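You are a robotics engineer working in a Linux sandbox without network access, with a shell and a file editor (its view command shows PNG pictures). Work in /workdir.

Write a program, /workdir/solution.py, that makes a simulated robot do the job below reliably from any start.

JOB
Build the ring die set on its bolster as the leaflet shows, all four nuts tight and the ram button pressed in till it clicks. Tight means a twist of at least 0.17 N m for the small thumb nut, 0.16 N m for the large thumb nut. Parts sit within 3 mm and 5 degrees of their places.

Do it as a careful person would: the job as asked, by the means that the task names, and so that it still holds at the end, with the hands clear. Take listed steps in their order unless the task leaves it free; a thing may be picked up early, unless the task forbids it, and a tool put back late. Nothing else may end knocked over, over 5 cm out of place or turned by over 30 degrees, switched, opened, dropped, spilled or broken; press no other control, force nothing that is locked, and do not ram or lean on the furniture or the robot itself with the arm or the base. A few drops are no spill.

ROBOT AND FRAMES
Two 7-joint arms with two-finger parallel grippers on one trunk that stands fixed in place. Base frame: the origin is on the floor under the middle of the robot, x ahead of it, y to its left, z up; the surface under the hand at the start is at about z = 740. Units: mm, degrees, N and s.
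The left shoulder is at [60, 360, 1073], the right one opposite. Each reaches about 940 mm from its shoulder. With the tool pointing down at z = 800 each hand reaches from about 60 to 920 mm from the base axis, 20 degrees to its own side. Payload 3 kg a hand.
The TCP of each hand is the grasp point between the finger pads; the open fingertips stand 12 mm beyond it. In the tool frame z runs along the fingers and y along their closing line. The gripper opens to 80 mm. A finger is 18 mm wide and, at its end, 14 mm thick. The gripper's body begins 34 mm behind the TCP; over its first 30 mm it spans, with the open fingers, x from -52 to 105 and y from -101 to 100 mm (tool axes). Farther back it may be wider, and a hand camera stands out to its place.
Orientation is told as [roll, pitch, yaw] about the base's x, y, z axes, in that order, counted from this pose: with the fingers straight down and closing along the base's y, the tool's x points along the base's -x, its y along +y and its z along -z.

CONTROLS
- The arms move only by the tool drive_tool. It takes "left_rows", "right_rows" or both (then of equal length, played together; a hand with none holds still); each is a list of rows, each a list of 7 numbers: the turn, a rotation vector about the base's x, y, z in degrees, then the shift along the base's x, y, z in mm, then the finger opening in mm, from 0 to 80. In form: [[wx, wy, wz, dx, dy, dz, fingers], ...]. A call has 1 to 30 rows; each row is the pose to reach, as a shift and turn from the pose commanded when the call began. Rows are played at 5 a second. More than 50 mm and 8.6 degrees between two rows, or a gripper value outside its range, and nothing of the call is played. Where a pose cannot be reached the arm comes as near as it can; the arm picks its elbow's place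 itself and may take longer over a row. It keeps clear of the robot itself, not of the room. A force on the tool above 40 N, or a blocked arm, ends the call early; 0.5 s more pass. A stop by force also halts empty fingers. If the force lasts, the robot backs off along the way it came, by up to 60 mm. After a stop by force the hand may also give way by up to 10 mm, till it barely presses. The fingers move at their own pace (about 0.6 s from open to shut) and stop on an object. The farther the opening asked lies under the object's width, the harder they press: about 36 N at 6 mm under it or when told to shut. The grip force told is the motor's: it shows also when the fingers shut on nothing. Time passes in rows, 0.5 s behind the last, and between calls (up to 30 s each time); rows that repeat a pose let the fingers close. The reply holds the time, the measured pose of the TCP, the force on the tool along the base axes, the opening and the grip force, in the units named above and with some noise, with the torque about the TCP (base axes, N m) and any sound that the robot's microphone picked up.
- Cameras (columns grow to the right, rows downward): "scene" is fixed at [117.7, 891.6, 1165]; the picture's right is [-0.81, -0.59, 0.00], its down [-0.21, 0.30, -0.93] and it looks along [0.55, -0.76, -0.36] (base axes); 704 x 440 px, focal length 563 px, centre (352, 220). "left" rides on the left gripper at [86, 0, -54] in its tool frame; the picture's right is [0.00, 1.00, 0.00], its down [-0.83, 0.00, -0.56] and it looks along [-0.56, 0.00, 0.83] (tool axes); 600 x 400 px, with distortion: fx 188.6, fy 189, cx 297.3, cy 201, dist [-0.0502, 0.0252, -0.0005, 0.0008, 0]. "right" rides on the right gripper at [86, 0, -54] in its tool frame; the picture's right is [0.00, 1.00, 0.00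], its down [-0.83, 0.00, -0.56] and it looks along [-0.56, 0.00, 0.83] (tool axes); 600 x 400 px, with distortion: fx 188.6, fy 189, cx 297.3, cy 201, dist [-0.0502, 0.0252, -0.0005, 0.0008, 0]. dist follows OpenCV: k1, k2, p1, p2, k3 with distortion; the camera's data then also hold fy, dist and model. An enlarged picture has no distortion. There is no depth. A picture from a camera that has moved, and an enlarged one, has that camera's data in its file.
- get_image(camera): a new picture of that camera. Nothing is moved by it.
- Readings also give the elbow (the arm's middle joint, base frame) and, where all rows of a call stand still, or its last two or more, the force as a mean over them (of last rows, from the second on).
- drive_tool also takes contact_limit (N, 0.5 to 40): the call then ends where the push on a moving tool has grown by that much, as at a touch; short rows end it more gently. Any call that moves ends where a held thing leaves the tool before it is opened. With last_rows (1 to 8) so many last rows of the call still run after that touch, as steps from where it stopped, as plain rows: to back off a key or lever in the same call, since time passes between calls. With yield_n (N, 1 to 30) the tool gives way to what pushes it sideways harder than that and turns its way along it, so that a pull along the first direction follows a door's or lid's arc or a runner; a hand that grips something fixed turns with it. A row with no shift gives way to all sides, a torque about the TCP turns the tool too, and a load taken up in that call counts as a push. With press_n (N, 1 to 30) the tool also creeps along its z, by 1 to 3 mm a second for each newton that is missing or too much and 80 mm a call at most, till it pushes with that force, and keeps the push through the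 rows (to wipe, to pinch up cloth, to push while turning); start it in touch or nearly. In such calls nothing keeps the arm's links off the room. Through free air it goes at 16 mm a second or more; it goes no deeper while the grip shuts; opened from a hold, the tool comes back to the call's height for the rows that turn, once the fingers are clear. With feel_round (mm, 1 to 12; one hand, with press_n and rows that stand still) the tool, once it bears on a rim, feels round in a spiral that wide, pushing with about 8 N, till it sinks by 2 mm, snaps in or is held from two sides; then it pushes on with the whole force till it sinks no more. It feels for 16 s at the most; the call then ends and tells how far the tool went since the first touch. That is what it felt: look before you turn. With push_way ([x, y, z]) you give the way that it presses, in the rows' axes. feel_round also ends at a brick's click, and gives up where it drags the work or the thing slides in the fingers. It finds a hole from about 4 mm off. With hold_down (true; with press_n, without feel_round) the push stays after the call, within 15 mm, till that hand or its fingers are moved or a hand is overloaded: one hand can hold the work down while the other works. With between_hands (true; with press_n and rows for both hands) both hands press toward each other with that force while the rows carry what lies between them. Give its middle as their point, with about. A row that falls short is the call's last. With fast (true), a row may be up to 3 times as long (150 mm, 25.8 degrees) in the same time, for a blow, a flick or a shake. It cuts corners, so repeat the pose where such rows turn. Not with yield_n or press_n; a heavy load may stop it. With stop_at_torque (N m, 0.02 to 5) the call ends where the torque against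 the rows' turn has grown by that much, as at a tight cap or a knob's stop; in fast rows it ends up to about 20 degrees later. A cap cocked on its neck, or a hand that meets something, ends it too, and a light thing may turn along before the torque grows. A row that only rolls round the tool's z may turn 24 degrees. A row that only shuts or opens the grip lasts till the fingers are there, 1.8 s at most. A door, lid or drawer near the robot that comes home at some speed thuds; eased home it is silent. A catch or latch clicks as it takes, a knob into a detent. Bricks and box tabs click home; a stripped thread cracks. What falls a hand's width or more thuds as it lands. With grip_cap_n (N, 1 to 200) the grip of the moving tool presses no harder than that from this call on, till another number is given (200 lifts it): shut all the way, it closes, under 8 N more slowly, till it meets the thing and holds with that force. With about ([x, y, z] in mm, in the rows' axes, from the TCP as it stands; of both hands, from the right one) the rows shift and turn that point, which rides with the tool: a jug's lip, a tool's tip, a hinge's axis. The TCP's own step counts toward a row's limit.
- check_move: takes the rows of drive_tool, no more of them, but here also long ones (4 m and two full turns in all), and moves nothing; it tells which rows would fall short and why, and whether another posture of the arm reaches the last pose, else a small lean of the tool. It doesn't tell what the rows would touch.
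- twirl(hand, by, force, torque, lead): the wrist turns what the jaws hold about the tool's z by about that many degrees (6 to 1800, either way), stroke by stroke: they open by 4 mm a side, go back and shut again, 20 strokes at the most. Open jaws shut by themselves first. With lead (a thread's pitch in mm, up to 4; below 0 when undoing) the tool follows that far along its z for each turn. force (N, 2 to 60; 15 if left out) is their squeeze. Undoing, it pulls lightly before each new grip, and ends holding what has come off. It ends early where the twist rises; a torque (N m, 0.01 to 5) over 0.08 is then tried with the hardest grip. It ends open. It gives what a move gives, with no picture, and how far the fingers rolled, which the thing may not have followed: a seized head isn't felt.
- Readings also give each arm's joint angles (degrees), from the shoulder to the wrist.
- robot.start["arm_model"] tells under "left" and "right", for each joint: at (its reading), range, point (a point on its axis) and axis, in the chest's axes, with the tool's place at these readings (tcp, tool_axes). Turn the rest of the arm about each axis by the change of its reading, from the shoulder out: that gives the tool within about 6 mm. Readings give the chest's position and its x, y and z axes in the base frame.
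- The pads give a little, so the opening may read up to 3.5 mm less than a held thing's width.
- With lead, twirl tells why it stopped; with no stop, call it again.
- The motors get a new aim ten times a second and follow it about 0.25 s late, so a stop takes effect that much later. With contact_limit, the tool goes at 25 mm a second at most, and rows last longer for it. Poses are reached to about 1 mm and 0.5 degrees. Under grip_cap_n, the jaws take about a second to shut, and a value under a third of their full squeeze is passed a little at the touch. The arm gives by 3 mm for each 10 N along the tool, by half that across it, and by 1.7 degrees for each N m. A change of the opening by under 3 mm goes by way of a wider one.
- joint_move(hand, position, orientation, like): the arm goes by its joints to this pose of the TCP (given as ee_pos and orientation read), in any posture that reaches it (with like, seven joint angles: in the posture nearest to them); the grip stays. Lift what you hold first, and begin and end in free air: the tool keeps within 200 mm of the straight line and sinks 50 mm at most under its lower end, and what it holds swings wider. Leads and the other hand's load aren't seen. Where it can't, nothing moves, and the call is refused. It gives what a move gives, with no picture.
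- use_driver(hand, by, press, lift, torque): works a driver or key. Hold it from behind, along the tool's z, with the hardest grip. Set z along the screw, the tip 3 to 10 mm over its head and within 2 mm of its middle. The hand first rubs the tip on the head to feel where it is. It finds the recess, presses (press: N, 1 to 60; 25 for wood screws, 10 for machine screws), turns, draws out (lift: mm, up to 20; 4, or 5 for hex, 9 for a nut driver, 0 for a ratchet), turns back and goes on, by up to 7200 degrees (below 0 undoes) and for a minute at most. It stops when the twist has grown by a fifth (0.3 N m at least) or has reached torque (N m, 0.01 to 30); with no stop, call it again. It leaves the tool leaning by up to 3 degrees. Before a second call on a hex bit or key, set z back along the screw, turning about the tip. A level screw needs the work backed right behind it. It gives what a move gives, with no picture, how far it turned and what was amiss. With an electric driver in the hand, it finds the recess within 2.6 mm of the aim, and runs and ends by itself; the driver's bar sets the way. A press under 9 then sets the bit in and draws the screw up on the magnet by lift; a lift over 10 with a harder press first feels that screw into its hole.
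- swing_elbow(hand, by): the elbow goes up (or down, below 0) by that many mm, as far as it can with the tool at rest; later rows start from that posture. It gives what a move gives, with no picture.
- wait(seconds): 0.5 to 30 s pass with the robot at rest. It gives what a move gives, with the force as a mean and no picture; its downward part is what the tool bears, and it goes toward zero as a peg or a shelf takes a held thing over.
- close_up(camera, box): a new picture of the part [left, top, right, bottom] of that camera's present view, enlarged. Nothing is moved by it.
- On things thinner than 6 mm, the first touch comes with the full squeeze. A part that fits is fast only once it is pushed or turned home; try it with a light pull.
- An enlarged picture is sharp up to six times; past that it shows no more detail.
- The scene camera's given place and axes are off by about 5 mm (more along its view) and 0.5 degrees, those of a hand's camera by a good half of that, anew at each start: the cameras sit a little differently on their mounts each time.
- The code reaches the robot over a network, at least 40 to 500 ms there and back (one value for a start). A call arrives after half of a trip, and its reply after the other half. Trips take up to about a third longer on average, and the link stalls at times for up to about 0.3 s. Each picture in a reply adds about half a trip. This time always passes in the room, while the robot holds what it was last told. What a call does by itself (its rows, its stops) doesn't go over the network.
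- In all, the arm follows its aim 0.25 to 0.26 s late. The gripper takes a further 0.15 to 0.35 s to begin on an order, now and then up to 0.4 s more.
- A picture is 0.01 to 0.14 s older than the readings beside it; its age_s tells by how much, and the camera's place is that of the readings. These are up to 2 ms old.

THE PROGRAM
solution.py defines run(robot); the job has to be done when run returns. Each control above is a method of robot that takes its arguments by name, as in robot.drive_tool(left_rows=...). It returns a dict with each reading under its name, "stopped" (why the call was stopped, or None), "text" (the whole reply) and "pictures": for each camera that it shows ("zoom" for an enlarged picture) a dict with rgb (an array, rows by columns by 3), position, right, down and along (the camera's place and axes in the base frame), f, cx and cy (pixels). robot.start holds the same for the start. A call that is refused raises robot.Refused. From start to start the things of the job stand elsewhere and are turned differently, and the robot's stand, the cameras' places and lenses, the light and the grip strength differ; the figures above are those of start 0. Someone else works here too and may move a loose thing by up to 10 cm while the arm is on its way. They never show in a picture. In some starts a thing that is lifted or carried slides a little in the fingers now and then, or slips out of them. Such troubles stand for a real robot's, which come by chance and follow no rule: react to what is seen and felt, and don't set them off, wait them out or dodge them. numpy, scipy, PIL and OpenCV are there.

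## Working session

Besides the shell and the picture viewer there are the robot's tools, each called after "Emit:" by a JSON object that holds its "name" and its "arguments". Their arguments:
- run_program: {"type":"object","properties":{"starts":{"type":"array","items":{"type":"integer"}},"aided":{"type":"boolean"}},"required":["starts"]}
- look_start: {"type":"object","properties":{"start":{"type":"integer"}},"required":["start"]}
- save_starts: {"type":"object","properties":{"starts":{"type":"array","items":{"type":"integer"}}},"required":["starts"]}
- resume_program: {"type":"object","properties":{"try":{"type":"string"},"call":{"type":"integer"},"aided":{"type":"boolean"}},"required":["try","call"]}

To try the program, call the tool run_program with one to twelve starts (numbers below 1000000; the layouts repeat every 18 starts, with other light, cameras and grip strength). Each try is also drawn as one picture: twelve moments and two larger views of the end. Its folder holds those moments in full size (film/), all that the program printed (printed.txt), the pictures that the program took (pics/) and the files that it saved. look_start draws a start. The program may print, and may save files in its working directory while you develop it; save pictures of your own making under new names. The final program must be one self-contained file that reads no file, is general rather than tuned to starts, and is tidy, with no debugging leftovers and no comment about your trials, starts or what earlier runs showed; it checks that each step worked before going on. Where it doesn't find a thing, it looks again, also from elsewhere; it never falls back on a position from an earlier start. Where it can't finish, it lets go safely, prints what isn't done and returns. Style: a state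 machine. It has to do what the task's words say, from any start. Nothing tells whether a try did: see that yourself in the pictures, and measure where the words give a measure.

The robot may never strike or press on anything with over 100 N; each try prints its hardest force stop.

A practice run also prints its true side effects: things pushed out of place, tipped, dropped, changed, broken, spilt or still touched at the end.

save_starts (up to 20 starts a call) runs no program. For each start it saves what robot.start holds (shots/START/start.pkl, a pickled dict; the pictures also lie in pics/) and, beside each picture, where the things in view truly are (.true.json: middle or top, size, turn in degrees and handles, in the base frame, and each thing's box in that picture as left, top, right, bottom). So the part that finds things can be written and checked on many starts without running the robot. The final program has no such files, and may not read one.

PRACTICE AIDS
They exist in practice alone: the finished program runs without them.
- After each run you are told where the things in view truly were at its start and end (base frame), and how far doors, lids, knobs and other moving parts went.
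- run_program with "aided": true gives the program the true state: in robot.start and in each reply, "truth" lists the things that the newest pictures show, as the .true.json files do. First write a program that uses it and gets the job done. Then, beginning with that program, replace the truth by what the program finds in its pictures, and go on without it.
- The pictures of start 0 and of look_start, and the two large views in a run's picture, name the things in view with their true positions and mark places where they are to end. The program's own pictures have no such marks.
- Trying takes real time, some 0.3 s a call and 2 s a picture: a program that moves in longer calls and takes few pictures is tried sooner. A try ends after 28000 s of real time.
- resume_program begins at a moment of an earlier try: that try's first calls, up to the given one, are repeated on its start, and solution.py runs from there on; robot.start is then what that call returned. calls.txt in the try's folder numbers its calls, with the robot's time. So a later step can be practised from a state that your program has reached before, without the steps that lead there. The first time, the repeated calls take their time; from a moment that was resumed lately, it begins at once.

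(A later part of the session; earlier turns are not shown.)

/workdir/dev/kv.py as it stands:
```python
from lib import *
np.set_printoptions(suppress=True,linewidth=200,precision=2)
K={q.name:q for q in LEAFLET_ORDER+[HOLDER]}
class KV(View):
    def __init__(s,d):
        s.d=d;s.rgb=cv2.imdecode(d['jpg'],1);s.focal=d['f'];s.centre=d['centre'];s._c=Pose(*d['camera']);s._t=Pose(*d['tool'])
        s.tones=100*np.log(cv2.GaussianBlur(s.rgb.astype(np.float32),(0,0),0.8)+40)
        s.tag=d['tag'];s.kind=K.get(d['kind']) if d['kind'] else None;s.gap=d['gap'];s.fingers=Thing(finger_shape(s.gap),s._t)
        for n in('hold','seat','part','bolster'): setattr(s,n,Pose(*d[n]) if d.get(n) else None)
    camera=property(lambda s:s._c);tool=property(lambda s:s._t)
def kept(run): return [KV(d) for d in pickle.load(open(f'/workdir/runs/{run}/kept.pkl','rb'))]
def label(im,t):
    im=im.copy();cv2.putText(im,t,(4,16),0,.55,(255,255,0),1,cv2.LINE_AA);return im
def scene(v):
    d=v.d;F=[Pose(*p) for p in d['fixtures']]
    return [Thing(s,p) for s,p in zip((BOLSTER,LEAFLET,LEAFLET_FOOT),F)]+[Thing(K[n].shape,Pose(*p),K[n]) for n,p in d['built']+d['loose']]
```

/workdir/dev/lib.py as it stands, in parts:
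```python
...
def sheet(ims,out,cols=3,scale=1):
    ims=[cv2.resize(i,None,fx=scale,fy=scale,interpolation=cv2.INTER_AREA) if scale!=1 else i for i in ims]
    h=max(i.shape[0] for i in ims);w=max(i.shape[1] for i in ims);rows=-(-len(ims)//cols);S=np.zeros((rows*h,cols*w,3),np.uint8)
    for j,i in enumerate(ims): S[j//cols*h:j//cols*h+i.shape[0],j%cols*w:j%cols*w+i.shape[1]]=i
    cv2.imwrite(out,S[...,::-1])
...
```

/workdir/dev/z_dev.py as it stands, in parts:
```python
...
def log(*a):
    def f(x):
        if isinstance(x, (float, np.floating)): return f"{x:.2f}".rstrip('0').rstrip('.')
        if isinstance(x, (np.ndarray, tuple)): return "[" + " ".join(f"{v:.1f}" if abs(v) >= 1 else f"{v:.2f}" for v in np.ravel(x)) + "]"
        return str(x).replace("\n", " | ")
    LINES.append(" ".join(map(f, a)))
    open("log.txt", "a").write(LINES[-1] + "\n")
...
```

Emit:
{"name": "run_program", "arguments": {"starts": [216,217,219,220,221,222,224,226,227,229,230,232], "aided": true}}

```text
start 216: the program ran to its end; ended at 1318 s after 493 calls; force stops 0; side effects: none; picture: runs/027_start216/film.png
truly, at the start (base frame, mm): core rod middle [774.0, 157.0, 779.0], turned 131.0 degrees; pressure pad middle [585.0, -55.0, 745.0], turned -176.0 degrees; lower punch middle [550.0, 169.0, 765.0], turned 115.0 degrees; clamp strap middle [449.0, 154.0, 744.0], turned -10.0 degrees; die spring middle [724.0, -150.0, 761.0], turned 67.0 degrees; guide bush middle [642.0, -312.0, 748.0], turned -84.0 degrees; stop collar middle [797.0, 100.0, 757.0], turned -147.0 degrees; die spring middle [746.0, 5.0, 761.0], turned 35.0 degrees; guide bush middle [634.0, 0.0, 748.0], turned 70.0 degrees; stop collar middle [609.0, -209.0, 757.0], turned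 107.0 degrees; die plate middle [663.0, 322.0, 746.0], turned 65.0 degrees; ring die middle [685.0, -74.0, 752.0], turned 17.0 degrees; top plate middle [540.0, 490.0, 745.0], turned -5.0 degrees; upper punch middle [787.0, -53.0, 764.0], turned -87.0 degrees; ram button middle [737.0, -255.0, 771.0], turned 169.0 degrees; small thumb nut middle [504.0, -71.0, 748.0], turned 63.0 degrees
truly, at the end (base frame, mm): core rod middle [665.0, 135.0, 791.0], turned 163.0 degrees; pressure pad middle [666.0, 135.0, 765.0], turned -174.0 degrees; lower punch middle [665.0, 134.0, 795.0], turned 111.0 degrees; clamp strap middle [666.0, 135.0, 782.0], turned -90.0 degrees; die spring middle [665.0, 76.0, 781.0], turned 85.0 degrees; guide bush middle [665.0, 77.0, 810.0], turned -65.0 degrees; stop collar middle [666.0, 193.0, 836.0], turned 65.0 degrees; die spring middle [665.0, 192.0, 781.0], turned 14.0 degrees; guide bush middle [665.0, 193.0, 810.0], turned 71.0 degrees; stop collar middle [665.0, 76.0, 836.0], turned 164.0 degrees; die plate middle [665.0, 135.0, 813.0], turned -90.0 degrees; ring die middle [666.0, 135.0, 819.0], turned 2.0 degrees; top plate middle [666.0, 134.0, 858.0], turned -90.0 degrees; upper punch middle [665.0, 135.0, 851.0], turned -87.0 degrees; ram button middle [665.0, 135.0, 878.0], turned 167.0 degrees; small thumb nut middle [711.0, 135.0, 799.0], turned 64.0 degrees
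The die plate slipped out of the fingers.
The ring die slipped out of the fingers.
The stop collar slipped out of the fingers.
The stop collar slipped out of the fingers.
The top plate slipped out of the fingers.
The large thumb nut slipped out of the fingers.
The large thumb nut slipped out of the fingers.
The upper punch slipped out of the fingers.
The ram button slipped out of the fingers.
The ring die set is built.

start 217: the program ran to its end; ended at 1819 s after 573 calls; force stops 1, the hardest at 40 N; side effects: none; picture: runs/027_start217/film.png
truly, at the start (base frame, mm): core rod middle [465.0, -46.0, 779.0], turned 11.0 degrees; pressure pad middle [487.0, 7.0, 745.0], turned -92.0 degrees; lower punch middle [486.0, 94.0, 765.0], turned 149.0 degrees; clamp strap middle [676.0, 238.0, 744.0], turned -125.0 degrees; die spring middle [555.0, -170.0, 761.0], turned -16.0 degrees; guide bush middle [788.0, -167.0, 748.0], turned 67.0 degrees; stop collar middle [732.0, 37.0, 757.0], turned 44.0 degrees; die spring middle [678.0, -53.0, 761.0], turned 95.0 degrees; guide bush middle [405.0, -155.0, 748.0], turned 66.0 degrees; stop collar middle [425.0, 89.0, 757.0], turned -8.0 degrees; die plate middle [506.0, 235.0, 746.0], turned -16.0 degrees; ring die middle [685.0, -167.0, 752.0], turned 50.0 degrees; top plate middle [463.0, 492.0, 745.0], turned -73.0 degrees; upper punch middle [667.0, -103.0, 764.0], turned -2.0 degrees; ram button middle [622.0, -275.0, 771.0], turned -166.0 degrees; small thumb nut middle [779.0, -274.0, 748.0], turned -147.0 degrees
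truly, at the end (base frame, mm): core rod middle [615.0, 85.0, 791.0], turned 50.0 degrees; pressure pad middle [615.0, 85.0, 765.0], turned -111.0 degrees; lower punch middle [615.0, 86.0, 795.0], turned 147.0 degrees; clamp strap middle [616.0, 85.0, 782.0], turned -90.0 degrees; die spring middle [615.0, 27.0, 781.0], turned -24.0 degrees; guide bush middle [615.0, 143.0, 810.0], turned 70.0 degrees; stop collar middle [615.0, 143.0, 836.0], turned 46.0 degrees; die spring middle [615.0, 143.0, 781.0], turned 90.0 degrees; guide bush middle [615.0, 27.0, 810.0], turned 71.0 degrees; stop collar middle [615.0, 27.0, 836.0], turned -9.0 degrees; die plate middle [615.0, 86.0, 813.0], turned 90.0 degrees; ring die middle [616.0, 86.0, 819.0], turned 88.0 degrees; top plate middle [615.0, 85.0, 858.0], turned 90.0 degrees; upper punch middle [614.0, 71.0, 873.0], turned 0.0 degrees; ram button middle [622.0, -275.0, 771.0], turned -166.0 degrees; small thumb nut middle [661.0, 85.0, 799.0], turned -147.0 degrees
The stop collar slipped out of the fingers.
The stop collar slipped out of the fingers.
The top plate slipped out of the fingers.
The large thumb nut slipped out of the fingers.
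The large thumb nut slipped out of the fingers.
The upper punch slipped out of the fingers.
Cannot go on: the upper punch is not to be seen
Not done: upper punch, ram button.

start 219: the program ran to its end; ended at 941 s after 328 calls; force stops 0; side effects: none; picture: runs/027_start219/film.png
truly, at the start (base frame, mm): core rod middle [658.0, -432.0, 779.0], turned 157.0 degrees; pressure pad middle [695.0, -273.0, 745.0], turned 36.0 degrees; lower punch middle [435.0, -273.0, 765.0], turned 22.0 degrees; clamp strap middle [536.0, 235.0, 744.0], turned 92.0 degrees; die spring middle [520.0, 7.0, 761.0], turned -2.0 degrees; guide bush middle [397.0, 76.0, 748.0], turned 103.0 degrees; stop collar middle [535.0, -90.0, 757.0], turned 43.0 degrees; die spring middle [404.0, -151.0, 761.0], turned -10.0 degrees; guide bush middle [723.0, -201.0, 748.0], turned -47.0 degrees; stop collar middle [717.0, -88.0, 757.0], turned 105.0 degrees; die plate middle [736.0, 175.0, 746.0], turned 84.0 degrees; ring die middle [490.0, 95.0, 752.0], turned -60.0 degrees; top plate middle [739.0, 444.0, 745.0], turned 146.0 degrees; upper punch middle [791.0, -193.0, 764.0], turned 159.0 degrees; ram button middle [522.0, -239.0, 771.0], turned -143.0 degrees; small thumb nut middle [751.0, 3.0, 748.0], turned 130.0 degrees
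truly, at the end (base frame, mm): core rod middle [614.0, 84.0, 792.0], turned -154.0 degrees; pressure pad middle [615.0, 84.0, 765.0], turned 35.0 degrees; lower punch middle [614.0, 84.0, 795.0], turned 22.0 degrees; clamp strap middle [615.0, 84.0, 782.0], turned 91.0 degrees; die spring middle [615.0, 143.0, 781.0], turned -22.0 degrees; guide bush middle [615.0, 142.0, 810.0], turned 102.0 degrees; stop collar middle [535.0, -90.0, 757.0], turned 43.0 degrees; die spring middle [615.0, 27.0, 781.0], turned -7.0 degrees; guide bush middle [615.0, 26.0, 810.0], turned -49.0 degrees; stop collar middle [717.0, -88.0, 757.0], turned 105.0 degrees; die plate middle [614.0, 84.0, 813.0], turned 90.0 degrees; ring die middle [614.0, 83.0, 819.0], turned -75.0 degrees; top plate middle [739.0, 444.0, 745.0], turned 146.0 degrees; upper punch middle [791.0, -193.0, 764.0], turned 159.0 degrees; ram button middle [522.0, -239.0, 771.0], turned -143.0 degrees; small thumb nut middle [661.0, 85.0, 799.0], turned 107.0 degrees
Cannot go on: the ring die is not to be seen
Not done: ring die, stop collar, stop collar, top plate, large thumb nut, large thumb nut, upper punch, ram button.

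start 220: the program ran to its end; ended at 645 s after 189 calls; force stops 0; side effects: none; picture: runs/027_start220/film.png
truly, at the start (base frame, mm): core rod middle [502.0, -65.0, 779.0], turned 100.0 degrees; pressure pad middle [550.0, -231.0, 745.0], turned -122.0 degrees; lower punch middle [441.0, 51.0, 765.0], turned 159.0 degrees; clamp strap middle [654.0, 209.0, 744.0], turned 124.0 degrees; die spring middle [542.0, -126.0, 761.0], turned 139.0 degrees; guide bush middle [342.0, -74.0, 748.0], turned -42.0 degrees; stop collar middle [707.0, 72.0, 757.0], turned 99.0 degrees; die spring middle [768.0, -185.0, 761.0], turned -71.0 degrees; guide bush middle [659.0, -229.0, 748.0], turned 148.0 degrees; stop collar middle [851.0, -328.0, 757.0], turned -146.0 degrees; die plate middle [482.0, 268.0, 746.0], turned 165.0 degrees; ring die middle [522.0, 52.0, 752.0], turned 79.0 degrees; top plate middle [697.0, 425.0, 745.0], turned 90.0 degrees; upper punch middle [796.0, -236.0, 764.0], turned 12.0 degrees; ram button middle [550.0, -347.0, 771.0], turned 178.0 degrees; small thumb nut middle [616.0, -146.0, 748.0], turned -7.0 degrees
truly, at the end (base frame, mm): core rod middle [614.0, 34.0, 791.0], turned 65.0 degrees; pressure pad middle [614.0, 34.0, 765.0], turned -120.0 degrees; lower punch middle [614.0, 34.0, 795.0], turned 150.0 degrees; clamp strap middle [572.0, 79.0, 773.0], turned -104.0 degrees; die spring middle [542.0, -126.0, 761.0], turned 139.0 degrees; guide bush middle [342.0, -74.0, 748.0], turned -42.0 degrees; stop collar middle [707.0, 72.0, 757.0], turned 99.0 degrees; die spring middle [768.0, -185.0, 761.0], turned -71.0 degrees; guide bush middle [659.0, -229.0, 748.0], turned 148.0 degrees; stop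 collar middle [851.0, -328.0, 757.0], turned -146.0 degrees; die plate middle [482.0, 268.0, 746.0], turned 165.0 degrees; ring die middle [522.0, 53.0, 752.0], turned 79.0 degrees; top plate middle [697.0, 425.0, 745.0], turned 90.0 degrees; upper punch middle [796.0, -236.0, 764.0], turned 12.0 degrees; ram button middle [550.0, -347.0, 771.0], turned 178.0 degrees; small thumb nut middle [616.0, -146.0, 748.0], turned -7.0 degrees
The core rod slipped out of the fingers.
The pressure pad slipped out of the fingers.
The lower punch slipped out of the fingers.
The clamp strap slipped out of the fingers.
Cannot go on: the clamp strap cannot be gripped where it is
Not done: clamp strap, small thumb nut, small thumb nut, die spring, die spring, guide bush, guide bush, die plate, ring die, stop collar, stop collar, top plate, large thumb nut, large thumb nut, upper punch, ram button.

start 221: the program ran to its end; ended at 830 s after 323 calls; force stops 0; side effects: none; picture: runs/027_start221/film.png
truly, at the start (base frame, mm): core rod middle [804.0, -344.0, 779.0], turned -79.0 degrees; pressure pad middle [534.0, -162.0, 745.0], turned 174.0 degrees; lower punch middle [587.0, -349.0, 765.0], turned -152.0 degrees; clamp strap middle [889.0, 294.0, 744.0], turned 144.0 degrees; die spring middle [643.0, -295.0, 761.0], turned -106.0 degrees; guide bush middle [474.0, -15.0, 748.0], turned 132.0 degrees; stop collar middle [682.0, -226.0, 757.0], turned -168.0 degrees; die spring middle [486.0, -258.0, 761.0], turned -51.0 degrees; guide bush middle [431.0, -348.0, 748.0], turned -21.0 degrees; stop collar middle [650.0, -158.0, 757.0], turned -101.0 degrees; die plate middle [655.0, 246.0, 746.0], turned -10.0 degrees; ring die middle [446.0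, -174.0, 752.0], turned 11.0 degrees; top plate middle [610.0, 432.0, 745.0], turned -168.0 degrees; upper punch middle [620.0, -234.0, 764.0], turned -157.0 degrees; ram button middle [576.0, -439.0, 771.0], turned -161.0 degrees; small thumb nut middle [746.0, -18.0, 748.0], turned -144.0 degrees
truly, at the end (base frame, mm): core rod middle [615.0, -15.0, 792.0], turned -28.0 degrees; pressure pad middle [616.0, -15.0, 765.0], turned -158.0 degrees; lower punch middle [615.0, -15.0, 795.0], turned -156.0 degrees; clamp strap middle [614.0, -15.0, 782.0], turned 90.0 degrees; die spring middle [615.0, -74.0, 781.0], turned -108.0 degrees; guide bush middle [615.0, 43.0, 810.0], turned 132.0 degrees; stop collar middle [682.0, -226.0, 757.0], turned -168.0 degrees; die spring middle [615.0, 43.0, 781.0], turned -63.0 degrees; guide bush middle [615.0, -73.0, 810.0], turned -20.0 degrees; stop collar middle [678.0, -75.0, 777.0], turned -142.0 degrees; die plate middle [615.0, -15.0, 813.0], turned -90.0 degrees; ring die middle [614.0, -16.0, 819.0], turned 101.0 degrees; top plate middle [610.0, 432.0, 745.0], turned -168.0 degrees; upper punch middle [620.0, -234.0, 764.0], turned -157.0 degrees; ram button middle [576.0, -439.0, 771.0], turned -161.0 degrees; small thumb nut middle [661.0, -15.0, 799.0], turned -165.0 degrees
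The die plate slipped out of the fingers.
The ring die slipped out of the fingers.
The stop collar slipped out of the fingers.
Cannot go on: no clear way for the left hand
Not done: stop collar, stop collar, top plate, large thumb nut, large thumb nut, upper punch, ram button.

start 222: the program ran to its end; ended at 2711 s after 839 calls; force stops 0; side effects: none; picture: runs/027_start222/film.png
truly, at the start (base frame, mm): core rod middle [721.0, -178.0, 779.0], turned 169.0 degrees; pressure pad middle [898.0, -174.0, 745.0], turned -39.0 degrees; lower punch middle [466.0, 128.0, 765.0], turned -151.0 degrees; clamp strap middle [663.0, 275.0, 744.0], turned -88.0 degrees; die spring middle [666.0, -51.0, 761.0], turned -65.0 degrees; guide bush middle [607.0, -116.0, 748.0], turned 5.0 degrees; stop collar middle [510.0, -69.0, 757.0], turned -43.0 degrees; die spring middle [732.0, 126.0, 761.0], turned -120.0 degrees; guide bush middle [750.0, -376.0, 748.0], turned -81.0 degrees; stop collar middle [550.0, -320.0, 757.0], turned 87.0 degrees; die plate middle [418.0, 269.0, 746.0], turned -114.0 degrees; ring die middle [656.0, -315.0, 752.0], turned -150.0 degrees; top plate middle [556.0, 443.0, 745.0], turned 0.0 degrees; upper punch middle [470.0, -277.0, 764.0], turned 58.0 degrees; ram button middle [582.0, -228.0, 771.0], turned -150.0 degrees; small thumb nut middle [457.0, -154.0, 748.0], turned -81.0 degrees
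truly, at the end (base frame, mm): core rod middle [615.0, 85.0, 791.0], turned -140.0 degrees; pressure pad middle [615.0, 84.0, 765.0], turned -51.0 degrees; lower punch middle [616.0, 85.0, 795.0], turned -97.0 degrees; clamp strap middle [616.0, 85.0, 782.0], turned -89.0 degrees; die spring middle [615.0, 26.0, 781.0], turned -64.0 degrees; guide bush middle [615.0, 143.0, 810.0], turned 166.0 degrees; stop collar middle [615.0, 26.0, 836.0], turned -120.0 degrees; die spring middle [615.0, 142.0, 781.0], turned -123.0 degrees; guide bush middle [615.0, 27.0, 810.0], turned -95.0 degrees; stop collar middle [615.0, 143.0, 836.0], turned 67.0 degrees; die plate middle [615.0, 84.0, 813.0], turned -90.0 degrees; ring die middle [616.0, 85.0, 819.0], turned -10.0 degrees; top plate middle [616.0, 86.0, 858.0], turned 90.0 degrees; upper punch middle [470.0, -277.0, 764.0], turned 58.0 degrees; ram button middle [582.0, -228.0, 771.0], turned -150.0 degrees; small thumb nut middle [569.0, 85.0, 799.0], turned -115.0 degrees
The lower punch slipped out of the fingers.
The guide bush slipped out of the fingers.
The guide bush slipped out of the fingers.
The die plate slipped out of the fingers.
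The die plate slipped out of the fingers.
The ring die slipped out of the fingers.
The stop collar slipped out of the fingers.
The stop collar slipped out of the fingers.
The top plate slipped out of the fingers.
The large thumb nut slipped out of the fingers.
The large thumb nut slipped out of the fingers.
Cannot go on: the large thumb nut is not to be seen
Not done: large thumb nut, upper punch, ram button.

start 224: the program ran to its end; ended at 1727 s after 586 calls; force stops 0; side effects: none; picture: runs/027_start224/film.png
truly, at the start (base frame, mm): core rod middle [648.0, -219.0, 779.0], turned 37.0 degrees; pressure pad middle [489.0, -127.0, 745.0], turned 162.0 degrees; lower punch middle [420.0, -272.0, 765.0], turned -91.0 degrees; clamp strap middle [451.0, -40.0, 744.0], turned 87.0 degrees; die spring middle [870.0, -317.0, 761.0], turned 32.0 degrees; guide bush middle [739.0, -343.0, 748.0], turned -150.0 degrees; stop collar middle [486.0, -428.0, 757.0], turned 68.0 degrees; die spring middle [742.0, -188.0, 761.0], turned -32.0 degrees; guide bush middle [485.0, -220.0, 748.0], turned 139.0 degrees; stop collar middle [584.0, -339.0, 757.0], turned 159.0 degrees; die plate middle [843.0, 267.0, 746.0], turned 0.0 degrees; ring die middle [759.0, -23.0, 752.0], turned -150.0 degrees; top plate middle [532.0, 313.0, 745.0], turned 67.0 degrees; upper punch middle [770.0, -533.0, 764.0], turned 5.0 degrees; ram button middle [590.0, -540.0, 771.0], turned -169.0 degrees; small thumb nut middle [855.0, -415.0, 748.0], turned 168.0 degrees
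truly, at the end (base frame, mm): core rod middle [615.0, -115.0, 791.0], turned 8.0 degrees; pressure pad middle [615.0, -115.0, 765.0], turned 153.0 degrees; lower punch middle [616.0, -115.0, 795.0], turned -89.0 degrees; clamp strap middle [616.0, -115.0, 782.0], turned 90.0 degrees; die spring middle [614.0, -173.0, 781.0], turned 96.0 degrees; guide bush middle [615.0, -173.0, 810.0], turned -169.0 degrees; stop collar middle [486.0, -428.0, 757.0], turned 68.0 degrees; die spring middle [614.0, -58.0, 781.0], turned -45.0 degrees; guide bush middle [615.0, -57.0, 810.0], turned 45.0 degrees; stop collar middle [584.0, -339.0, 757.0], turned 159.0 degrees; die plate middle [615.0, -115.0, 813.0], turned 90.0 degrees; ring die middle [613.0, -114.0, 825.0], turned 171.0 degrees; top plate middle [532.0, 313.0, 745.0], turned 67.0 degrees; upper punch middle [770.0, -533.0, 764.0], turned 5.0 degrees; ram button middle [590.0, -540.0, 771.0], turned -169.0 degrees; small thumb nut middle [569.0, -115.0, 799.0], turned 144.0 degrees
The die spring slipped out of the fingers.
The die spring slipped out of the fingers.
The guide bush slipped out of the fingers.
The guide bush slipped out of the fingers.
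The die plate slipped out of the fingers.
The ring die slipped out of the fingers.
Cannot go on: the ring die is not to be seen
Not done: ring die, stop collar, stop collar, top plate, large thumb nut, large thumb nut, upper punch, ram button.

start 226: the program ran to its end; ended at 540 s after 193 calls; force stops 0; side effects: none; picture: runs/027_start226/film.png
truly, at the start (base frame, mm): core rod middle [488.0, 168.0, 779.0], turned 68.0 degrees; pressure pad middle [499.0, 41.0, 745.0], turned 32.0 degrees; lower punch middle [618.0, -37.0, 765.0], turned -125.0 degrees; clamp strap middle [441.0, 219.0, 744.0], turned 91.0 degrees; die spring middle [823.0, -61.0, 761.0], turned 7.0 degrees; guide bush middle [753.0, 145.0, 748.0], turned -53.0 degrees; stop collar middle [749.0, -274.0, 757.0], turned 175.0 degrees; die spring middle [404.0, -59.0, 761.0], turned -168.0 degrees; guide bush middle [561.0, -268.0, 748.0], turned 145.0 degrees; stop collar middle [507.0, -90.0, 757.0], turned -75.0 degrees; die plate middle [550.0, 436.0, 746.0], turned 61.0 degrees; ring die middle [465.0, 107.0, 752.0], turned 63.0 degrees; top plate middle [626.0, 657.0, 745.0], turned -41.0 degrees; upper punch middle [681.0, -32.0, 764.0], turned -21.0 degrees; ram button middle [609.0, -196.0, 771.0], turned -171.0 degrees; small thumb nut middle [757.0, -156.0, 748.0], turned 118.0 degrees
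truly, at the end (base frame, mm): core rod middle [615.0, 185.0, 791.0], turned 101.0 degrees; pressure pad middle [615.0, 185.0, 765.0], turned 35.0 degrees; lower punch middle [615.0, 185.0, 795.0], turned -123.0 degrees; clamp strap middle [511.0, 211.0, 768.0], turned -5.0 degrees; die spring middle [823.0, -61.0, 761.0], turned 7.0 degrees; guide bush middle [753.0, 145.0, 748.0], turned -53.0 degrees; stop collar middle [749.0, -274.0, 757.0], turned 175.0 degrees; die spring middle [404.0, -59.0, 761.0], turned -168.0 degrees; guide bush middle [561.0, -268.0, 748.0], turned 145.0 degrees; stop collar middle [507.0, -90.0, 757.0], turned -75.0 degrees; die plate middle [550.0, 436.0, 746.0], turned 61.0 degrees; ring die middle [465.0, 107.0, 752.0], turned 63.0 degrees; top plate middle [626.0, 657.0, 745.0], turned -41.0 degrees; upper punch middle [681.0, -32.0, 764.0], turned -21.0 degrees; ram button middle [609.0, -196.0, 771.0], turned -171.0 degrees; small thumb nut middle [757.0, -156.0, 748.0], turned 118.0 degrees
The clamp strap slipped out of the fingers.
Cannot go on: the clamp strap is not to be seen
Not done: clamp strap, small thumb nut, small thumb nut, die spring, die spring, guide bush, guide bush, die plate, ring die, stop collar, stop collar, top plate, large thumb nut, large thumb nut, upper punch, ram button.

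start 227: the program ran to its end; ended at 1417 s after 518 calls; force stops 1, the hardest at 40 N; side effects: none; picture: runs/027_start227/film.png
truly, at the start (base frame, mm): core rod middle [372.0, -22.0, 779.0], turned 67.0 degrees; pressure pad middle [688.0, -263.0, 745.0], turned 172.0 degrees; lower punch middle [583.0, -53.0, 765.0], turned -35.0 degrees; clamp strap middle [752.0, 67.0, 744.0], turned -170.0 degrees; die spring middle [482.0, -347.0, 761.0], turned -178.0 degrees; guide bush middle [511.0, 155.0, 748.0], turned 107.0 degrees; stop collar middle [638.0, -152.0, 757.0], turned 62.0 degrees; die spring middle [642.0, -88.0, 761.0], turned 134.0 degrees; guide bush middle [857.0, -255.0, 748.0], turned 0.0 degrees; stop collar middle [382.0, -241.0, 757.0], turned 115.0 degrees; die plate middle [373.0, 198.0, 746.0], turned -161.0 degrees; ring die middle [735.0, -422.0, 752.0], turned 92.0 degrees; top plate middle [703.0, 255.0, 745.0], turned -25.0 degrees; upper punch middle [758.0, -192.0, 764.0], turned -67.0 degrees; ram button middle [552.0, -227.0, 771.0], turned 174.0 degrees; small thumb nut middle [781.0, -240.0, 748.0], turned -175.0 degrees
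truly, at the end (base frame, mm): core rod middle [615.0, 85.0, 791.0], turned 26.0 degrees; pressure pad middle [614.0, 86.0, 765.0], turned -138.0 degrees; lower punch middle [615.0, 85.0, 795.0], turned -33.0 degrees; clamp strap middle [615.0, 85.0, 782.0], turned -90.0 degrees; die spring middle [615.0, 27.0, 781.0], turned 179.0 degrees; guide bush middle [615.0, 143.0, 810.0], turned 95.0 degrees; stop collar middle [614.0, 143.0, 836.0], turned 62.0 degrees; die spring middle [615.0, 144.0, 781.0], turned 130.0 degrees; guide bush middle [615.0, 27.0, 810.0], turned 2.0 degrees; stop collar middle [615.0, 27.0, 836.0], turned 112.0 degrees; die plate middle [615.0, 85.0, 813.0], turned -90.0 degrees; ring die middle [615.0, 86.0, 819.0], turned 50.0 degrees; top plate middle [615.0, 85.0, 858.0], turned -90.0 degrees; upper punch middle [758.0, -192.0, 764.0], turned -67.0 degrees; ram button middle [552.0, -227.0, 771.0], turned 174.0 degrees; small thumb nut middle [661.0, 85.0, 799.0], turned -107.0 degrees
The guide bush slipped out of the fingers.
The top plate slipped out of the fingers.
The large thumb nut slipped out of the fingers.
The large thumb nut slipped out of the fingers.
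Cannot go on: the large thumb nut is not to be seen
Not done: large thumb nut, upper punch, ram button.

start 229: the program ran to its end; ended at 1362 s after 561 calls; force stops 0; side effects: ds button on the floor; picture: runs/027_start229/film.png
truly, at the start (base frame, mm): core rod middle [916.0, -219.0, 779.0], turned -19.0 degrees; pressure pad middle [489.0, 100.0, 745.0], turned -164.0 degrees; lower punch middle [707.0, -24.0, 765.0], turned -64.0 degrees; clamp strap middle [507.0, 209.0, 744.0], turned -170.0 degrees; die spring middle [861.0, -158.0, 761.0], turned 74.0 degrees; guide bush middle [610.0, 219.0, 748.0], turned -42.0 degrees; stop collar middle [841.0, 28.0, 757.0], turned 157.0 degrees; die spring middle [767.0, 9.0, 761.0], turned -130.0 degrees; guide bush middle [572.0, -251.0, 748.0], turned 15.0 degrees; stop collar middle [638.0, 0.0, 757.0], turned 49.0 degrees; die plate middle [781.0, 415.0, 746.0], turned 16.0 degrees; ring die middle [481.0, -192.0, 752.0], turned 128.0 degrees; top plate middle [567.0, 523.0, 745.0], turned 99.0 degrees; upper punch middle [696.0, -209.0, 764.0], turned 173.0 degrees; ram button middle [794.0, -278.0, 771.0], turned -179.0 degrees; small thumb nut middle [553.0, -52.0, 748.0], turned 2.0 degrees
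truly, at the end (base frame, mm): core rod middle [715.0, 135.0, 791.0], turned 39.0 degrees; pressure pad middle [715.0, 136.0, 765.0], turned -151.0 degrees; lower punch middle [715.0, 135.0, 795.0], turned -59.0 degrees; clamp strap middle [716.0, 135.0, 782.0], turned -90.0 degrees; die spring middle [715.0, 77.0, 781.0], turned 94.0 degrees; guide bush middle [715.0, 193.0, 810.0], turned -22.0 degrees; stop collar middle [715.0, 77.0, 836.0], turned 169.0 degrees; die spring middle [714.0, 193.0, 781.0], turned -135.0 degrees; guide bush middle [715.0, 77.0, 810.0], turned 34.0 degrees; stop collar middle [715.0, 193.0, 836.0], turned 69.0 degrees; die plate middle [715.0, 135.0, 813.0], turned -90.0 degrees; ring die middle [715.0, 135.0, 819.0], turned 168.0 degrees; top plate middle [715.0, 135.0, 858.0], turned 90.0 degrees; upper punch middle [715.0, 135.0, 851.0], turned 166.0 degrees; ram button middle [915.0, -1704.0, 13.0], turned 123.0 degrees; small thumb nut middle [669.0, 135.0, 799.0], turned 2.0 degrees
The top plate slipped out of the fingers.
The large thumb nut slipped out of the fingers.
The large thumb nut slipped out of the fingers.
The upper punch slipped out of the fingers.
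The ram button slipped out of the fingers.
Cannot go on: the ram button is not to be seen
Not done: ram button.

start 230: the program ran to its end; ended at 806 s after 304 calls; force stops 0; side effects: none; picture: runs/027_start230/film.png
truly, at the start (base frame, mm): core rod middle [870.0, -224.0, 779.0], turned 143.0 degrees; pressure pad middle [553.0, -306.0, 745.0], turned 82.0 degrees; lower punch middle [532.0, 210.0, 765.0], turned -70.0 degrees; clamp strap middle [472.0, 202.0, 744.0], turned -8.0 degrees; die spring middle [520.0, 33.0, 761.0], turned 69.0 degrees; guide bush middle [805.0, 138.0, 748.0], turned -71.0 degrees; stop collar middle [461.0, 60.0, 757.0], turned 132.0 degrees; die spring middle [633.0, -12.0, 761.0], turned 53.0 degrees; guide bush middle [673.0, -99.0, 748.0], turned 66.0 degrees; stop collar middle [657.0, -341.0, 757.0], turned 10.0 degrees; die plate middle [812.0, 550.0, 746.0], turned -3.0 degrees; ring die middle [694.0, -33.0, 752.0], turned 169.0 degrees; top plate middle [627.0, 506.0, 745.0], turned 81.0 degrees; upper punch middle [568.0, -85.0, 764.0], turned 156.0 degrees; ram button middle [766.0, -126.0, 771.0], turned 163.0 degrees; small thumb nut middle [566.0, -17.0, 748.0], turned 171.0 degrees
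truly, at the end (base frame, mm): core rod middle [664.0, 133.0, 792.0], turned -167.0 degrees; pressure pad middle [665.0, 134.0, 765.0], turned 88.0 degrees; lower punch middle [665.0, 133.0, 795.0], turned -73.0 degrees; clamp strap middle [666.0, 134.0, 782.0], turned 90.0 degrees; die spring middle [665.0, 77.0, 781.0], turned 67.0 degrees; guide bush middle [665.0, 193.0, 810.0], turned -80.0 degrees; stop collar middle [461.0, 60.0, 757.0], turned 132.0 degrees; die spring middle [665.0, 192.0, 781.0], turned 58.0 degrees; guide bush middle [665.0, 77.0, 810.0], turned 66.0 degrees; stop collar middle [657.0, -341.0, 757.0], turned 10.0 degrees; die plate middle [665.0, 194.0, 797.0], turned -64.0 degrees; ring die middle [694.0, -33.0, 752.0], turned 169.0 degrees; top plate middle [627.0, 506.0, 745.0], turned 81.0 degrees; upper punch middle [568.0, -85.0, 764.0], turned 156.0 degrees; ram button middle [766.0, -126.0, 771.0], turned 163.0 degrees; small thumb nut middle [711.0, 135.0, 799.0], turned -144.0 degrees
The die plate slipped out of the fingers.
Cannot go on: the die plate is not to be seen
Not done: die plate, ring die, stop collar, stop collar, top plate, large thumb nut, large thumb nut, upper punch, ram button.

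start 232: the program ran to its end; ended at 1566 s after 579 calls; force stops 0; side effects: none; picture: runs/027_start232/film.png
truly, at the start (base frame, mm): core rod middle [564.0, 10.0, 779.0], turned -10.0 degrees; pressure pad middle [638.0, -115.0, 745.0], turned 106.0 degrees; lower punch middle [580.0, -117.0, 765.0], turned 11.0 degrees; clamp strap middle [800.0, 469.0, 744.0], turned -130.0 degrees; die spring middle [767.0, -71.0, 761.0], turned -176.0 degrees; guide bush middle [718.0, -70.0, 748.0], turned 107.0 degrees; stop collar middle [633.0, -223.0, 757.0], turned -177.0 degrees; die spring middle [826.0, -193.0, 761.0], turned -73.0 degrees; guide bush middle [524.0, -342.0, 748.0], turned -62.0 degrees; stop collar middle [839.0, -367.0, 757.0], turned 99.0 degrees; die plate middle [722.0, 279.0, 746.0], turned 118.0 degrees; ring die middle [766.0, -414.0, 752.0], turned 56.0 degrees; top plate middle [516.0, 335.0, 745.0], turned 175.0 degrees; upper punch middle [479.0, -17.0, 764.0], turned 153.0 degrees; ram button middle [662.0, -318.0, 771.0], turned -180.0 degrees; small thumb nut middle [662.0, -56.0, 748.0], turned 56.0 degrees
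truly, at the end (base frame, mm): core rod middle [665.0, 85.0, 792.0], turned -34.0 degrees; pressure pad middle [666.0, 84.0, 765.0], turned 118.0 degrees; lower punch middle [665.0, 85.0, 795.0], turned 9.0 degrees; clamp strap middle [666.0, 86.0, 782.0], turned -90.0 degrees; die spring middle [665.0, 143.0, 781.0], turned -153.0 degrees; guide bush middle [665.0, 143.0, 810.0], turned 89.0 degrees; stop collar middle [665.0, 143.0, 836.0], turned -169.0 degrees; die spring middle [664.0, 27.0, 781.0], turned -62.0 degrees; guide bush middle [665.0, 27.0, 810.0], turned -60.0 degrees; stop collar middle [665.0, 27.0, 836.0], turned 83.0 degrees; die plate middle [666.0, 85.0, 813.0], turned 90.0 degrees; ring die middle [665.0, 84.0, 819.0], turned 107.0 degrees; top plate middle [665.0, 84.0, 858.0], turned 90.0 degrees; upper punch middle [665.0, 84.0, 851.0], turned -15.0 degrees; ram button middle [665.0, 84.0, 878.0], turned 175.0 degrees; small thumb nut middle [711.0, 85.0, 799.0], turned 115.0 degrees
The core rod slipped out of the fingers.
The die plate slipped out of the fingers.
The ring die slipped out of the fingers.
The stop collar slipped out of the fingers.
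The stop collar slipped out of the fingers.
The top plate slipped out of the fingers.
The large thumb nut slipped out of the fingers.
The large thumb nut slipped out of the fingers.
The upper punch slipped out of the fingers.
The ram button slipped out of the fingers.
The ring die set is built.
```

```bash
cd /workdir/runs; grep -c ^DROP 027_*/log.txt | tr '\n' ' '; echo; f(){ echo "#### $1"; n=$(grep -n "^$3" 027_start$1/log.txt | tail -1 | cut -d: -f1); tail -n +$n 027_start$1/log.txt | grep -v "^at\|^unconf\|^SOUND\|^slide \[\|^in hand\|^KEYS" | head -$2 | cut -c1-210; }; f 219 16 "== ring"; f 224 14 DROP; f 217 14 DROP; f 220 14 DROP; f 221 20 DROP
```

```text
027_start216/log.txt:9 027_start217/log.txt:6 027_start219/log.txt:0 027_start220/log.txt:4 027_start221/log.txt:1 027_start222/log.txt:8 027_start224/log.txt:6 027_start226/log.txt:1 027_start227/log.txt:2 027_start229/log.txt:5 027_start230/log.txt:1 027_start232/log.txt:9 
#### 219
== ring die [489.6 94.4] tilt 0 t 516.1
hover left direct True cost 0.82 yaw -37.5 lean 0 score 0.72 [-0.05 0.14 -0.00] room [23.7 16.3]
gripped 41.2 41.8 F [0.34 -0.39 0.22] miss [0.13 -0.12 0.00]
carried 41.2 yaw -49.9 room [2.5 15.5]
lowered stopped in row 10 (l off [-0.07 -0.75 9.2] level 76.2 F [0.90 0.40 -2.2]
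felt stopped in row 3 (left hand): it sank and bears again, or is held from two sides; the commanded pose is now the measured one off [-1.3 -1.8 -0.10] F [0.31 1.9 5.5]
lowered None off [-1.5 -1.8 -0.50] level 66.5 F [0.10 -0.80 3.6]
CHECK AGAIN 0.26 [-0.11 -0.07 0.13]
CHECK AGAIN 0.37 [-0.20 -0.47 -0.69]
placed 0.41 [-0.35 -0.56 1.6] 
cocked 0.65 2.55 [-1.8 -1.1 -0.23]
SEARCH [615.0 84.7] 65 2 ['ring die']
SEARCH [615.0 84.7] 200 3 ['ring die'] ring die [834.4 -110.5 760.9] 90 0.27 ring die [827.3 -64.9 760.6] 0 0.23 ring die [547.3 78.6 780.9] 90 0.17
SEARCH [834.4 -110.5] 65 2 ['ring die']
SHORT [0.30 -2.3 -6.6] 0.2 [50.1 51.2 -33.0 81.8 3.3 32.5 49.8]
SEARCH [547.3 78.6] 65 2 ['ring die']
#### 224
DROP ring die want 0 rel [-0.40 0.33 103.9]
SLIP ring die [613.9 -113.8 871.1] 131.1
TRUE ring die [613.0 -114.0 825.0] rel [-2.2 1.1 85.0] tilt 16 yaw 171 [807.0, 842.0]
CHECK AGAIN 0.22 [-0.15 -0.12 4.9]
CHECK AGAIN 0.28 [-0.24 -0.06 4.9]
placed 0.38 [-0.55 -0.07 5.6] 
cocked 0.81 18.05 [1.9 -0.49 6.5]
== ring die [617.1 -115.5] tilt 18.05 t 1395.2
hover right direct False cost 11.68 yaw 164.62 lean 20 score 0.61 [0.57 0.07 0.00] room [9.8 15.4]
gripped 0 0 F [-0.01 -0.01 0.06] miss [-0.63 0.49 0.42]
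SQUARED 18.05 6.46 None [0.20 -0.50 0.30]
spot [462.8 -28.6 762.8] yaw 195 lean 31 tilt 7.15 cost 13.58
put down None [-1.0 0.35 -2.9] [-0.30 -0.30 0.30]
SEARCH [418.8 -39.7] 65 2 ['ring die']
#### 217
DROP upper punch want 0 rel [0.16 0.78 132.9]
SLIP upper punch [613.6 85.2 923.4] 183.4
TRUE upper punch [614.0 71.0 873.0] rel [-0.57 -14.6 133.0] tilt 74 yaw 0 [853.0, 894.0]
CHECK AGAIN 0.17 [0.01 -0.02 0.35]
CHECK AGAIN 0.14 [0.04 -0.04 0.48]
placed 0.13 [-0.02 -0.13 -0.05] 
cocked 0.21 20.11 [-12.7 -8.5 10.1]
SEARCH [613.6 85.2] 65 2 ['upper punch']
SEARCH [613.6 85.2] 200 3 ['upper punch'] upper punch [787.8 220.9 782.3] 0 0.25 upper punch [764.7 253.2 775.3] 0 0.22 upper punch [739.2 284.5 775.3] 0 0.21
SEARCH [787.8 220.9] 65 2 ['upper punch']
SEARCH [764.7 253.2] 65 2 ['upper punch']
SEARCH [739.2 284.5] 65 2 ['upper punch']
SEARCH [614.6 85.6] inf 18 ['upper punch'] upper punch [794.6 40.0 775.3] 0 0.21 upper punch [791.3 84.2 760.6] 81 0.17 upper punch [595.6 60.1 877.7] 180 0.15
SEARCH [794.6 40.0] 65 2 ['upper punch']
#### 220
DROP clamp strap want 7.33 rel [-1.7 -0.64 116.5]
SLIP clamp strap [576.7 34.2 870.0] 130
TRUE clamp strap [572.0 79.0 773.0] rel [-42.7 44.3 33.0] tilt 149 yaw -104 [759.0, 786.0]
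CHECK AGAIN 0.22 [0.25 -0.00 42.4]
CHECK AGAIN 0.1 [-0.08 0.09 -0.38]
placed 0.1 [-0.07 0.07 -0.39] 
cocked 0.14 11.29 [1.5 1.5 40.0]
SEARCH [576.7 34.2] 65 2 ['clamp strap'] clamp strap [616.5 97.4 764.0] 0 0.34
== clamp strap [616.5 97.4] tilt 0 t 285.7
hover right direct False cost 21.57 yaw -0.13 lean 30 score 0.17 [1.3 2.8 0.00] room [1.7 15.0]
SEARCH [616.5 97.4] 65 2 ['clamp strap'] clamp strap [569.0 79.5 764.0] 0 0.34
== clamp strap [569.0 79.5] tilt 0 t 336.4
slide path right 25 7.32 4 [-45.0 0.00 0.00]
SEARCH [569.0 79.5] 65 2 ['clamp strap']
#### 221
DROP stop collar want 30.84 rel [0.47 48.1 170.7]
SLIP stop collar [615.5 33.3 943.9] 203.9
TRUE stop collar [682.0 -226.0 757.0] rel [67.1 -211.0 17.0] tilt 0 yaw -168 [740.0, 775.0]
TRUE stop collar [678.0 -75.0 777.0] rel [63.1 -60.0 37.0] tilt 180 yaw -142 [760.0, 795.0]
CHECK AGAIN 0.17 [-0.00 0.02 22.1]
CHECK AGAIN 0.16 [0.05 0.07 17.8]
placed 0.16 [-0.00 -0.06 10.0] 
cocked 0.24 16.33 [3.3 1.5 12.2]
SEARCH [615.5 33.3] 65 2 ['stop collar']
TRAVEL None
TRAVEL None
TROUBLE State.SEARCH no clear way for the left hand
TRAVEL None
TRAVEL None
TRAVEL None
TRAVEL None
END stop collar, stop collar, top plate, large thumb nut, large thumb nut, upper punch, ram button 825.9
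```

```bash
cd /workdir/runs; f(){ echo "#### $1"; n=$(grep -n "^$3" 027_start$1/log.txt | tail -1 | cut -d: -f1); tail -n +$n 027_start$1/log.txt | grep -v "^at\|^unconf\|^SOUND\|^slide \[\|^in hand\|^KEYS" | head -$2 | cut -c1-210; }; f 222 22 DROP; f 226 10 DROP; f 227 14 DROP; f 229 8 DROP; f 230 10 DROP; grep -h "SQUARED\|TRAVEL\|LIFT STOP\|GRIP STOP" 027_*/log.txt | cut -c1-220
```

```text
#### 222
DROP large thumb nut want 25.11 rel [-0.68 -58.0 169.5]
SLIP large thumb nut [614.8 26.4 926.7] 186.7
CHECK AGAIN 0.12 [-0.02 -0.01 -0.48]
CHECK AGAIN 0.11 [0.01 0.03 0.04]
placed 0.12 [-0.06 0.01 0.23] 
cocked 0.17 22.41 [5.7 0.45 5.7]
SEARCH [614.8 26.4] 65 2 ['large thumb nut']
UNWOUND left [-19.6 13.9 3.2 101.1 -0.70 65.1 -16.0] [660.1 539.6 1065.7] time: 2396.6 | left_ee_pos: [660.1, 539.6, 1065.7] | left_orientation: [-0.1, 0.0, 0.2] | left_ft_force: [0.2, 0.3, -0.3] | left_moment:
SEARCH [614.8 26.4] 200 3 ['large thumb nut']
UNWOUND left [-21.3 13.9 5.1 101.0 -1.3 65.2 -15.8] [660.3 539.6 1066.5] time: 2424.0 | left_ee_pos: [660.3, 539.6, 1066.5] | left_orientation: [0.0, 0.1, 0.0] | left_ft_force: [-0.4, 0.2, 0.1] | left_moment: [
SEARCH [615.2 85.0] inf 18 ['large thumb nut'] large thumb nut [608.9 85.9 873.1] 0 0.24
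SEARCH [608.9 85.9] 65 2 ['large thumb nut'] large thumb nut [609.5 85.8 873.1] 0 0.42
== large thumb nut [609.5 85.8] tilt 0 t 2522.5
hover left direct True cost 3.14 yaw -120 lean 0 score -0.05 [0.05 0.42 0.00] room [6.4 25.0]
SEARCH [609.5 85.8] 65 2 ['large thumb nut']
UNWOUND left [-21.2 13.7 4.9 101.4 -1.3 64.8 -15.6] [659.7 539.7 1066.1] time: 2609.6 | left_ee_pos: [659.7, 539.7, 1066.1] | left_orientation: [0.0, -0.1, 0.2] | left_ft_force: [0.2, -0.8, -0.2] | left_moment:
UNWOUND right [-16.8 13.7 0.20 101.2 -0.30 65.0 -16.5] [659.8 -540.4 1066.4] time: 2639.4 | left_ee_pos: [662.8, 540.0, 1065.6] | left_orientation: [0.1, 0.0, -0.4] | left_ft_force: [-0.6, 0.1, -0.5] | left_mom
SEARCH [609.5 85.8] 200 3 ['large thumb nut'] large thumb nut [802.4 309.9 749.1] 0 0.24
SEARCH [802.4 309.9] 65 2 ['large thumb nut']
TROUBLE State.SEARCH the large thumb nut is not to be seen
END large thumb nut, upper punch, ram button 2709.6
#### 226
DROP clamp strap want 59.64 rel [-27.1 5.1 145.5]
SLIP clamp strap [625.3 190.2 898.3] 158.3
TRUE clamp strap [511.0 211.0 768.0] rel [-103.9 26.1 28.0] tilt 103 yaw -5 [740.0, 796.0]
CHECK AGAIN 0.11 [-0.02 -0.06 1.4]
CHECK AGAIN 0.11 [-0.04 -0.10 1.7]
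placed 0.09 [-0.06 -0.07 2.0] 
cocked 0.15 13.39 [0.72 -1.4 54.2]
SEARCH [625.3 190.2] 65 2 ['clamp strap']
SEARCH [625.3 190.2] 200 3 ['clamp strap'] clamp strap [561.7 419.4 756.0] 0 0.23 clamp strap [493.7 216.8 744.0] 0 0.17
SEARCH [561.7 419.4] 65 2 ['clamp strap']
#### 227
DROP large thumb nut want 47.14 rel [-1.2 -31.2 158.1]
SLIP large thumb nut [613.8 53.8 915.6] 175.6
CHECK AGAIN 0.14 [0.01 -0.01 1.3]
CHECK AGAIN 0.12 [0.00 -0.03 1.0]
placed 0.14 [-0.01 -0.07 1.1] 
cocked 0.22 24.28 [-3.9 -4.8 3.5]
SEARCH [613.8 53.8] 65 2 ['large thumb nut'] large thumb nut [691.5 48.2 753.7] 93.14 0.48
== large thumb nut [682.4 48.1] tilt 93.14 t 1005.2
hover left direct False cost 38.31 yaw -179.38 lean 10 score 0.03 [0.68 -0.32 -0.00] room [4.2 4.7]
SEARCH [691.5 48.2] 65 2 ['large thumb nut'] large thumb nut [607.6 92.0 870.1] 180 0.44
== large thumb nut [607.6 92.0] tilt 180 t 1053.2
hover right direct False cost 58.64 yaw 30 lean 60 score 0.62 [-0.19 -1.1 -0.00] room [1.5 7.1]
SEARCH [607.4 90.9] 65 2 ['large thumb nut']
UNWOUND right [-15.7 13.8 -1.1 101.2 0.40 65.0 -17.1] [660.0 -540.1 1065.7] time: 1148.3 | left_ee_pos: [661.2, 539.6, 1066.4] | left_orientation: [0.0, -0.1, -0.1] | left_ft_force: [0.4, -0.1, 0.2] | left_mome
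#### 229
DROP ram button want 53.42 rel [-7.2 -24.0 158.5]
SLIP ram button [707.0 110.7 921.6] 181.6
TRUE ram button [465.0 -428.0 753.0] rel [-248.7 -563.4 13.0] tilt 90 yaw -110 [735.0, 771.0]
TRUE ram button [901.0 -1687.0 13.0] rel [189.7 -1821.6 -727.0] tilt 90 yaw -59 [-1.0, 27.0]
CHECK AGAIN 0.12 [-0.00 -0.02 -0.04]
TRUE ram button [915.0 -1704.0 13.0] rel [203.8 -1838.5 -727.0] tilt 90 yaw 123 [-2.0, 28.0]
CHECK AGAIN 0.14 [0.03 -0.02 0.08]
placed 0.15 [-0.01 0.02 0.36] thud, thud, thud, thud
#### 230
DROP die plate over post
SLIP die plate [663.5 199.0 916.0] 176
TRUE die plate [665.0 194.0 797.0] rel [-0.21 59.4 57.0] tilt 38 yaw -64 [746.0, 848.0]
SEARCH [663.5 199.0] 65 2 ['die plate']
UNWOUND left [-17.0 13.6 0.30 101.5 0.00 64.7 -16.8] [659.6 539.7 1065.9] time: 602.8 | left_ee_pos: [659.6, 539.7, 1065.9] | left_orientation: [0.0, -0.2, -0.2] | left_ft_force: [0.4, -0.5, -0.6] | left_moment
SEARCH [663.5 199.0] 200 3 ['die plate']
UNWOUND left [-16.6 13.7 -0.10 101.3 0.10 64.8 -16.7] [660.3 540.5 1066.3] time: 619.9 | left_ee_pos: [660.3, 540.5, 1066.3] | left_orientation: [0.0, -0.3, 0.1] | left_ft_force: [0.0, 0.4, -0.4] | left_moment:
SEARCH [665.3 134.6] inf 18 ['die plate'] die plate [382.5 -506.5 746.0] 0 0.32 die plate [664.0 72.5 766.0] 0 0.19 die plate [674.7 497.7 746.0] 0 0.16
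SEARCH [382.5 -506.5] 65 2 ['die plate']
SEARCH [664.0 72.5] 65 2 ['die plate']
TRAVEL None
TRAVEL None
TRAVEL None
TRAVEL None
TRAVEL None
TRAVEL None
GRIP STOP time: 499.6 | left_ee_pos: [660.4, 539.6, 1065.6] | left_orientation: [-0.1, 0.0, 0.3] | left_ft_force: [-0.7, -0.5, 0.6] | left_moment: [-0.02, 0.0, -0.01] | left_finger_gap: 80.1 | left_finger_force: 0.1 | le
SQUARED 28.9 38.97 None [1.0 -1.4 -5.8]
SQUARED 18.05 6.46 None [0.20 -0.50 0.30]
```

```bash
cd /workdir/dev; grep -h -B3 ^SLIP ../runs/022_*/log.txt ../runs/019_*/log.txt ../runs/02[3-6]_*/log.txt| grep "^SLIP" ; grep -A12 "^DROP" ../runs/027_start221/log.txt | tail -3 | cut -c1-200;  grep -B4 -A2 "^TRAVEL" ../runs/027_start221/log.txt | head -12 | cut -c1-250; cat > /tmp/a.py <<'E'
from kv import *
ims=[]
for k in (217,220,226,222,227,230):
    run=f'027_start{k}';L=open(f'/workdir/runs/{run}/log.txt').read().split('\n');n=max(i for i,l in enumerate(L) if l.startswith('DROP'))
    V=[v for v in kept(run) if v.tag=='search' and v.d['line']>n]
    ims+=[label(v.rgb,f"{k} {v.d['line']}") for v in V[:2]]
sheet(ims,'/workdir/pics/m.png',4,0.75)
E
./r /tmp/a.py
```

```text
SLIP die plate [664.1 188.5 927.3] 187.3
SLIP top plate [649.2 190.5 902.5] 162.5
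SLIP small thumb nut [643.5 -35.7 912.3] 172.3
SLIP stop collar [704.0 71.4 874.5] 134.5
SLIP stop collar [754.7 -205.4 866.1] 126.1
SLIP top plate [829.6 442.1 819.9] 79.9
SLIP guide bush [397.0 75.5 891.9] 151.9
SLIP upper punch [757.4 -222.1 852.0] 112
SLIP die spring [521.2 -58.9 808.8] 68.8
SLIP pressure pad [575.1 480.7 785.4] 45.4
SLIP clamp strap [455.3 120.4 817.5] 77.5
SLIP lower punch [440.9 50.3 811.1] 71.1
SLIP lower punch [799.6 -135.9 810.4] 70.4
SLIP small thumb nut [704.9 -37.7 858.0] 118
SLIP pressure pad [744.3 -163.0 830.7] 90.7
cocked 0.24 16.33 [3.3 1.5 12.2]
at left [602.5 33.6 910.9] [-2.5 31.0 36.8 107.4 -24.1 49.4 -133.8]
at left [628.4 28.6 912.0] [22.1 29.4 9.0 102.0 -5.4 48.9 13.5]
at left [628.4 28.6 912.0] [22.1 29.4 9.0 102.0 -5.4 48.9 13.5]
SEARCH [615.5 33.3] 65 2 ['stop collar']
at left [523.8 -42.7 970.9] [46.1 17.0 -1.9 112.0 -18.8 50.9 96.2]
at left [416.3 105.1 881.3] [140.2 63.5 -75.6 153.5 139.1 28.0 -67.7]
TRAVEL None
TRAVEL None
TROUBLE State.SEARCH no clear way for the left hand
TRAVEL None
TRAVEL None
TRAVEL None
TRAVEL None
at right [659.4 -540.8 1067.5] [-54.6 17.8 42.2 101.0 -12.7 66.0 -8.6]
```

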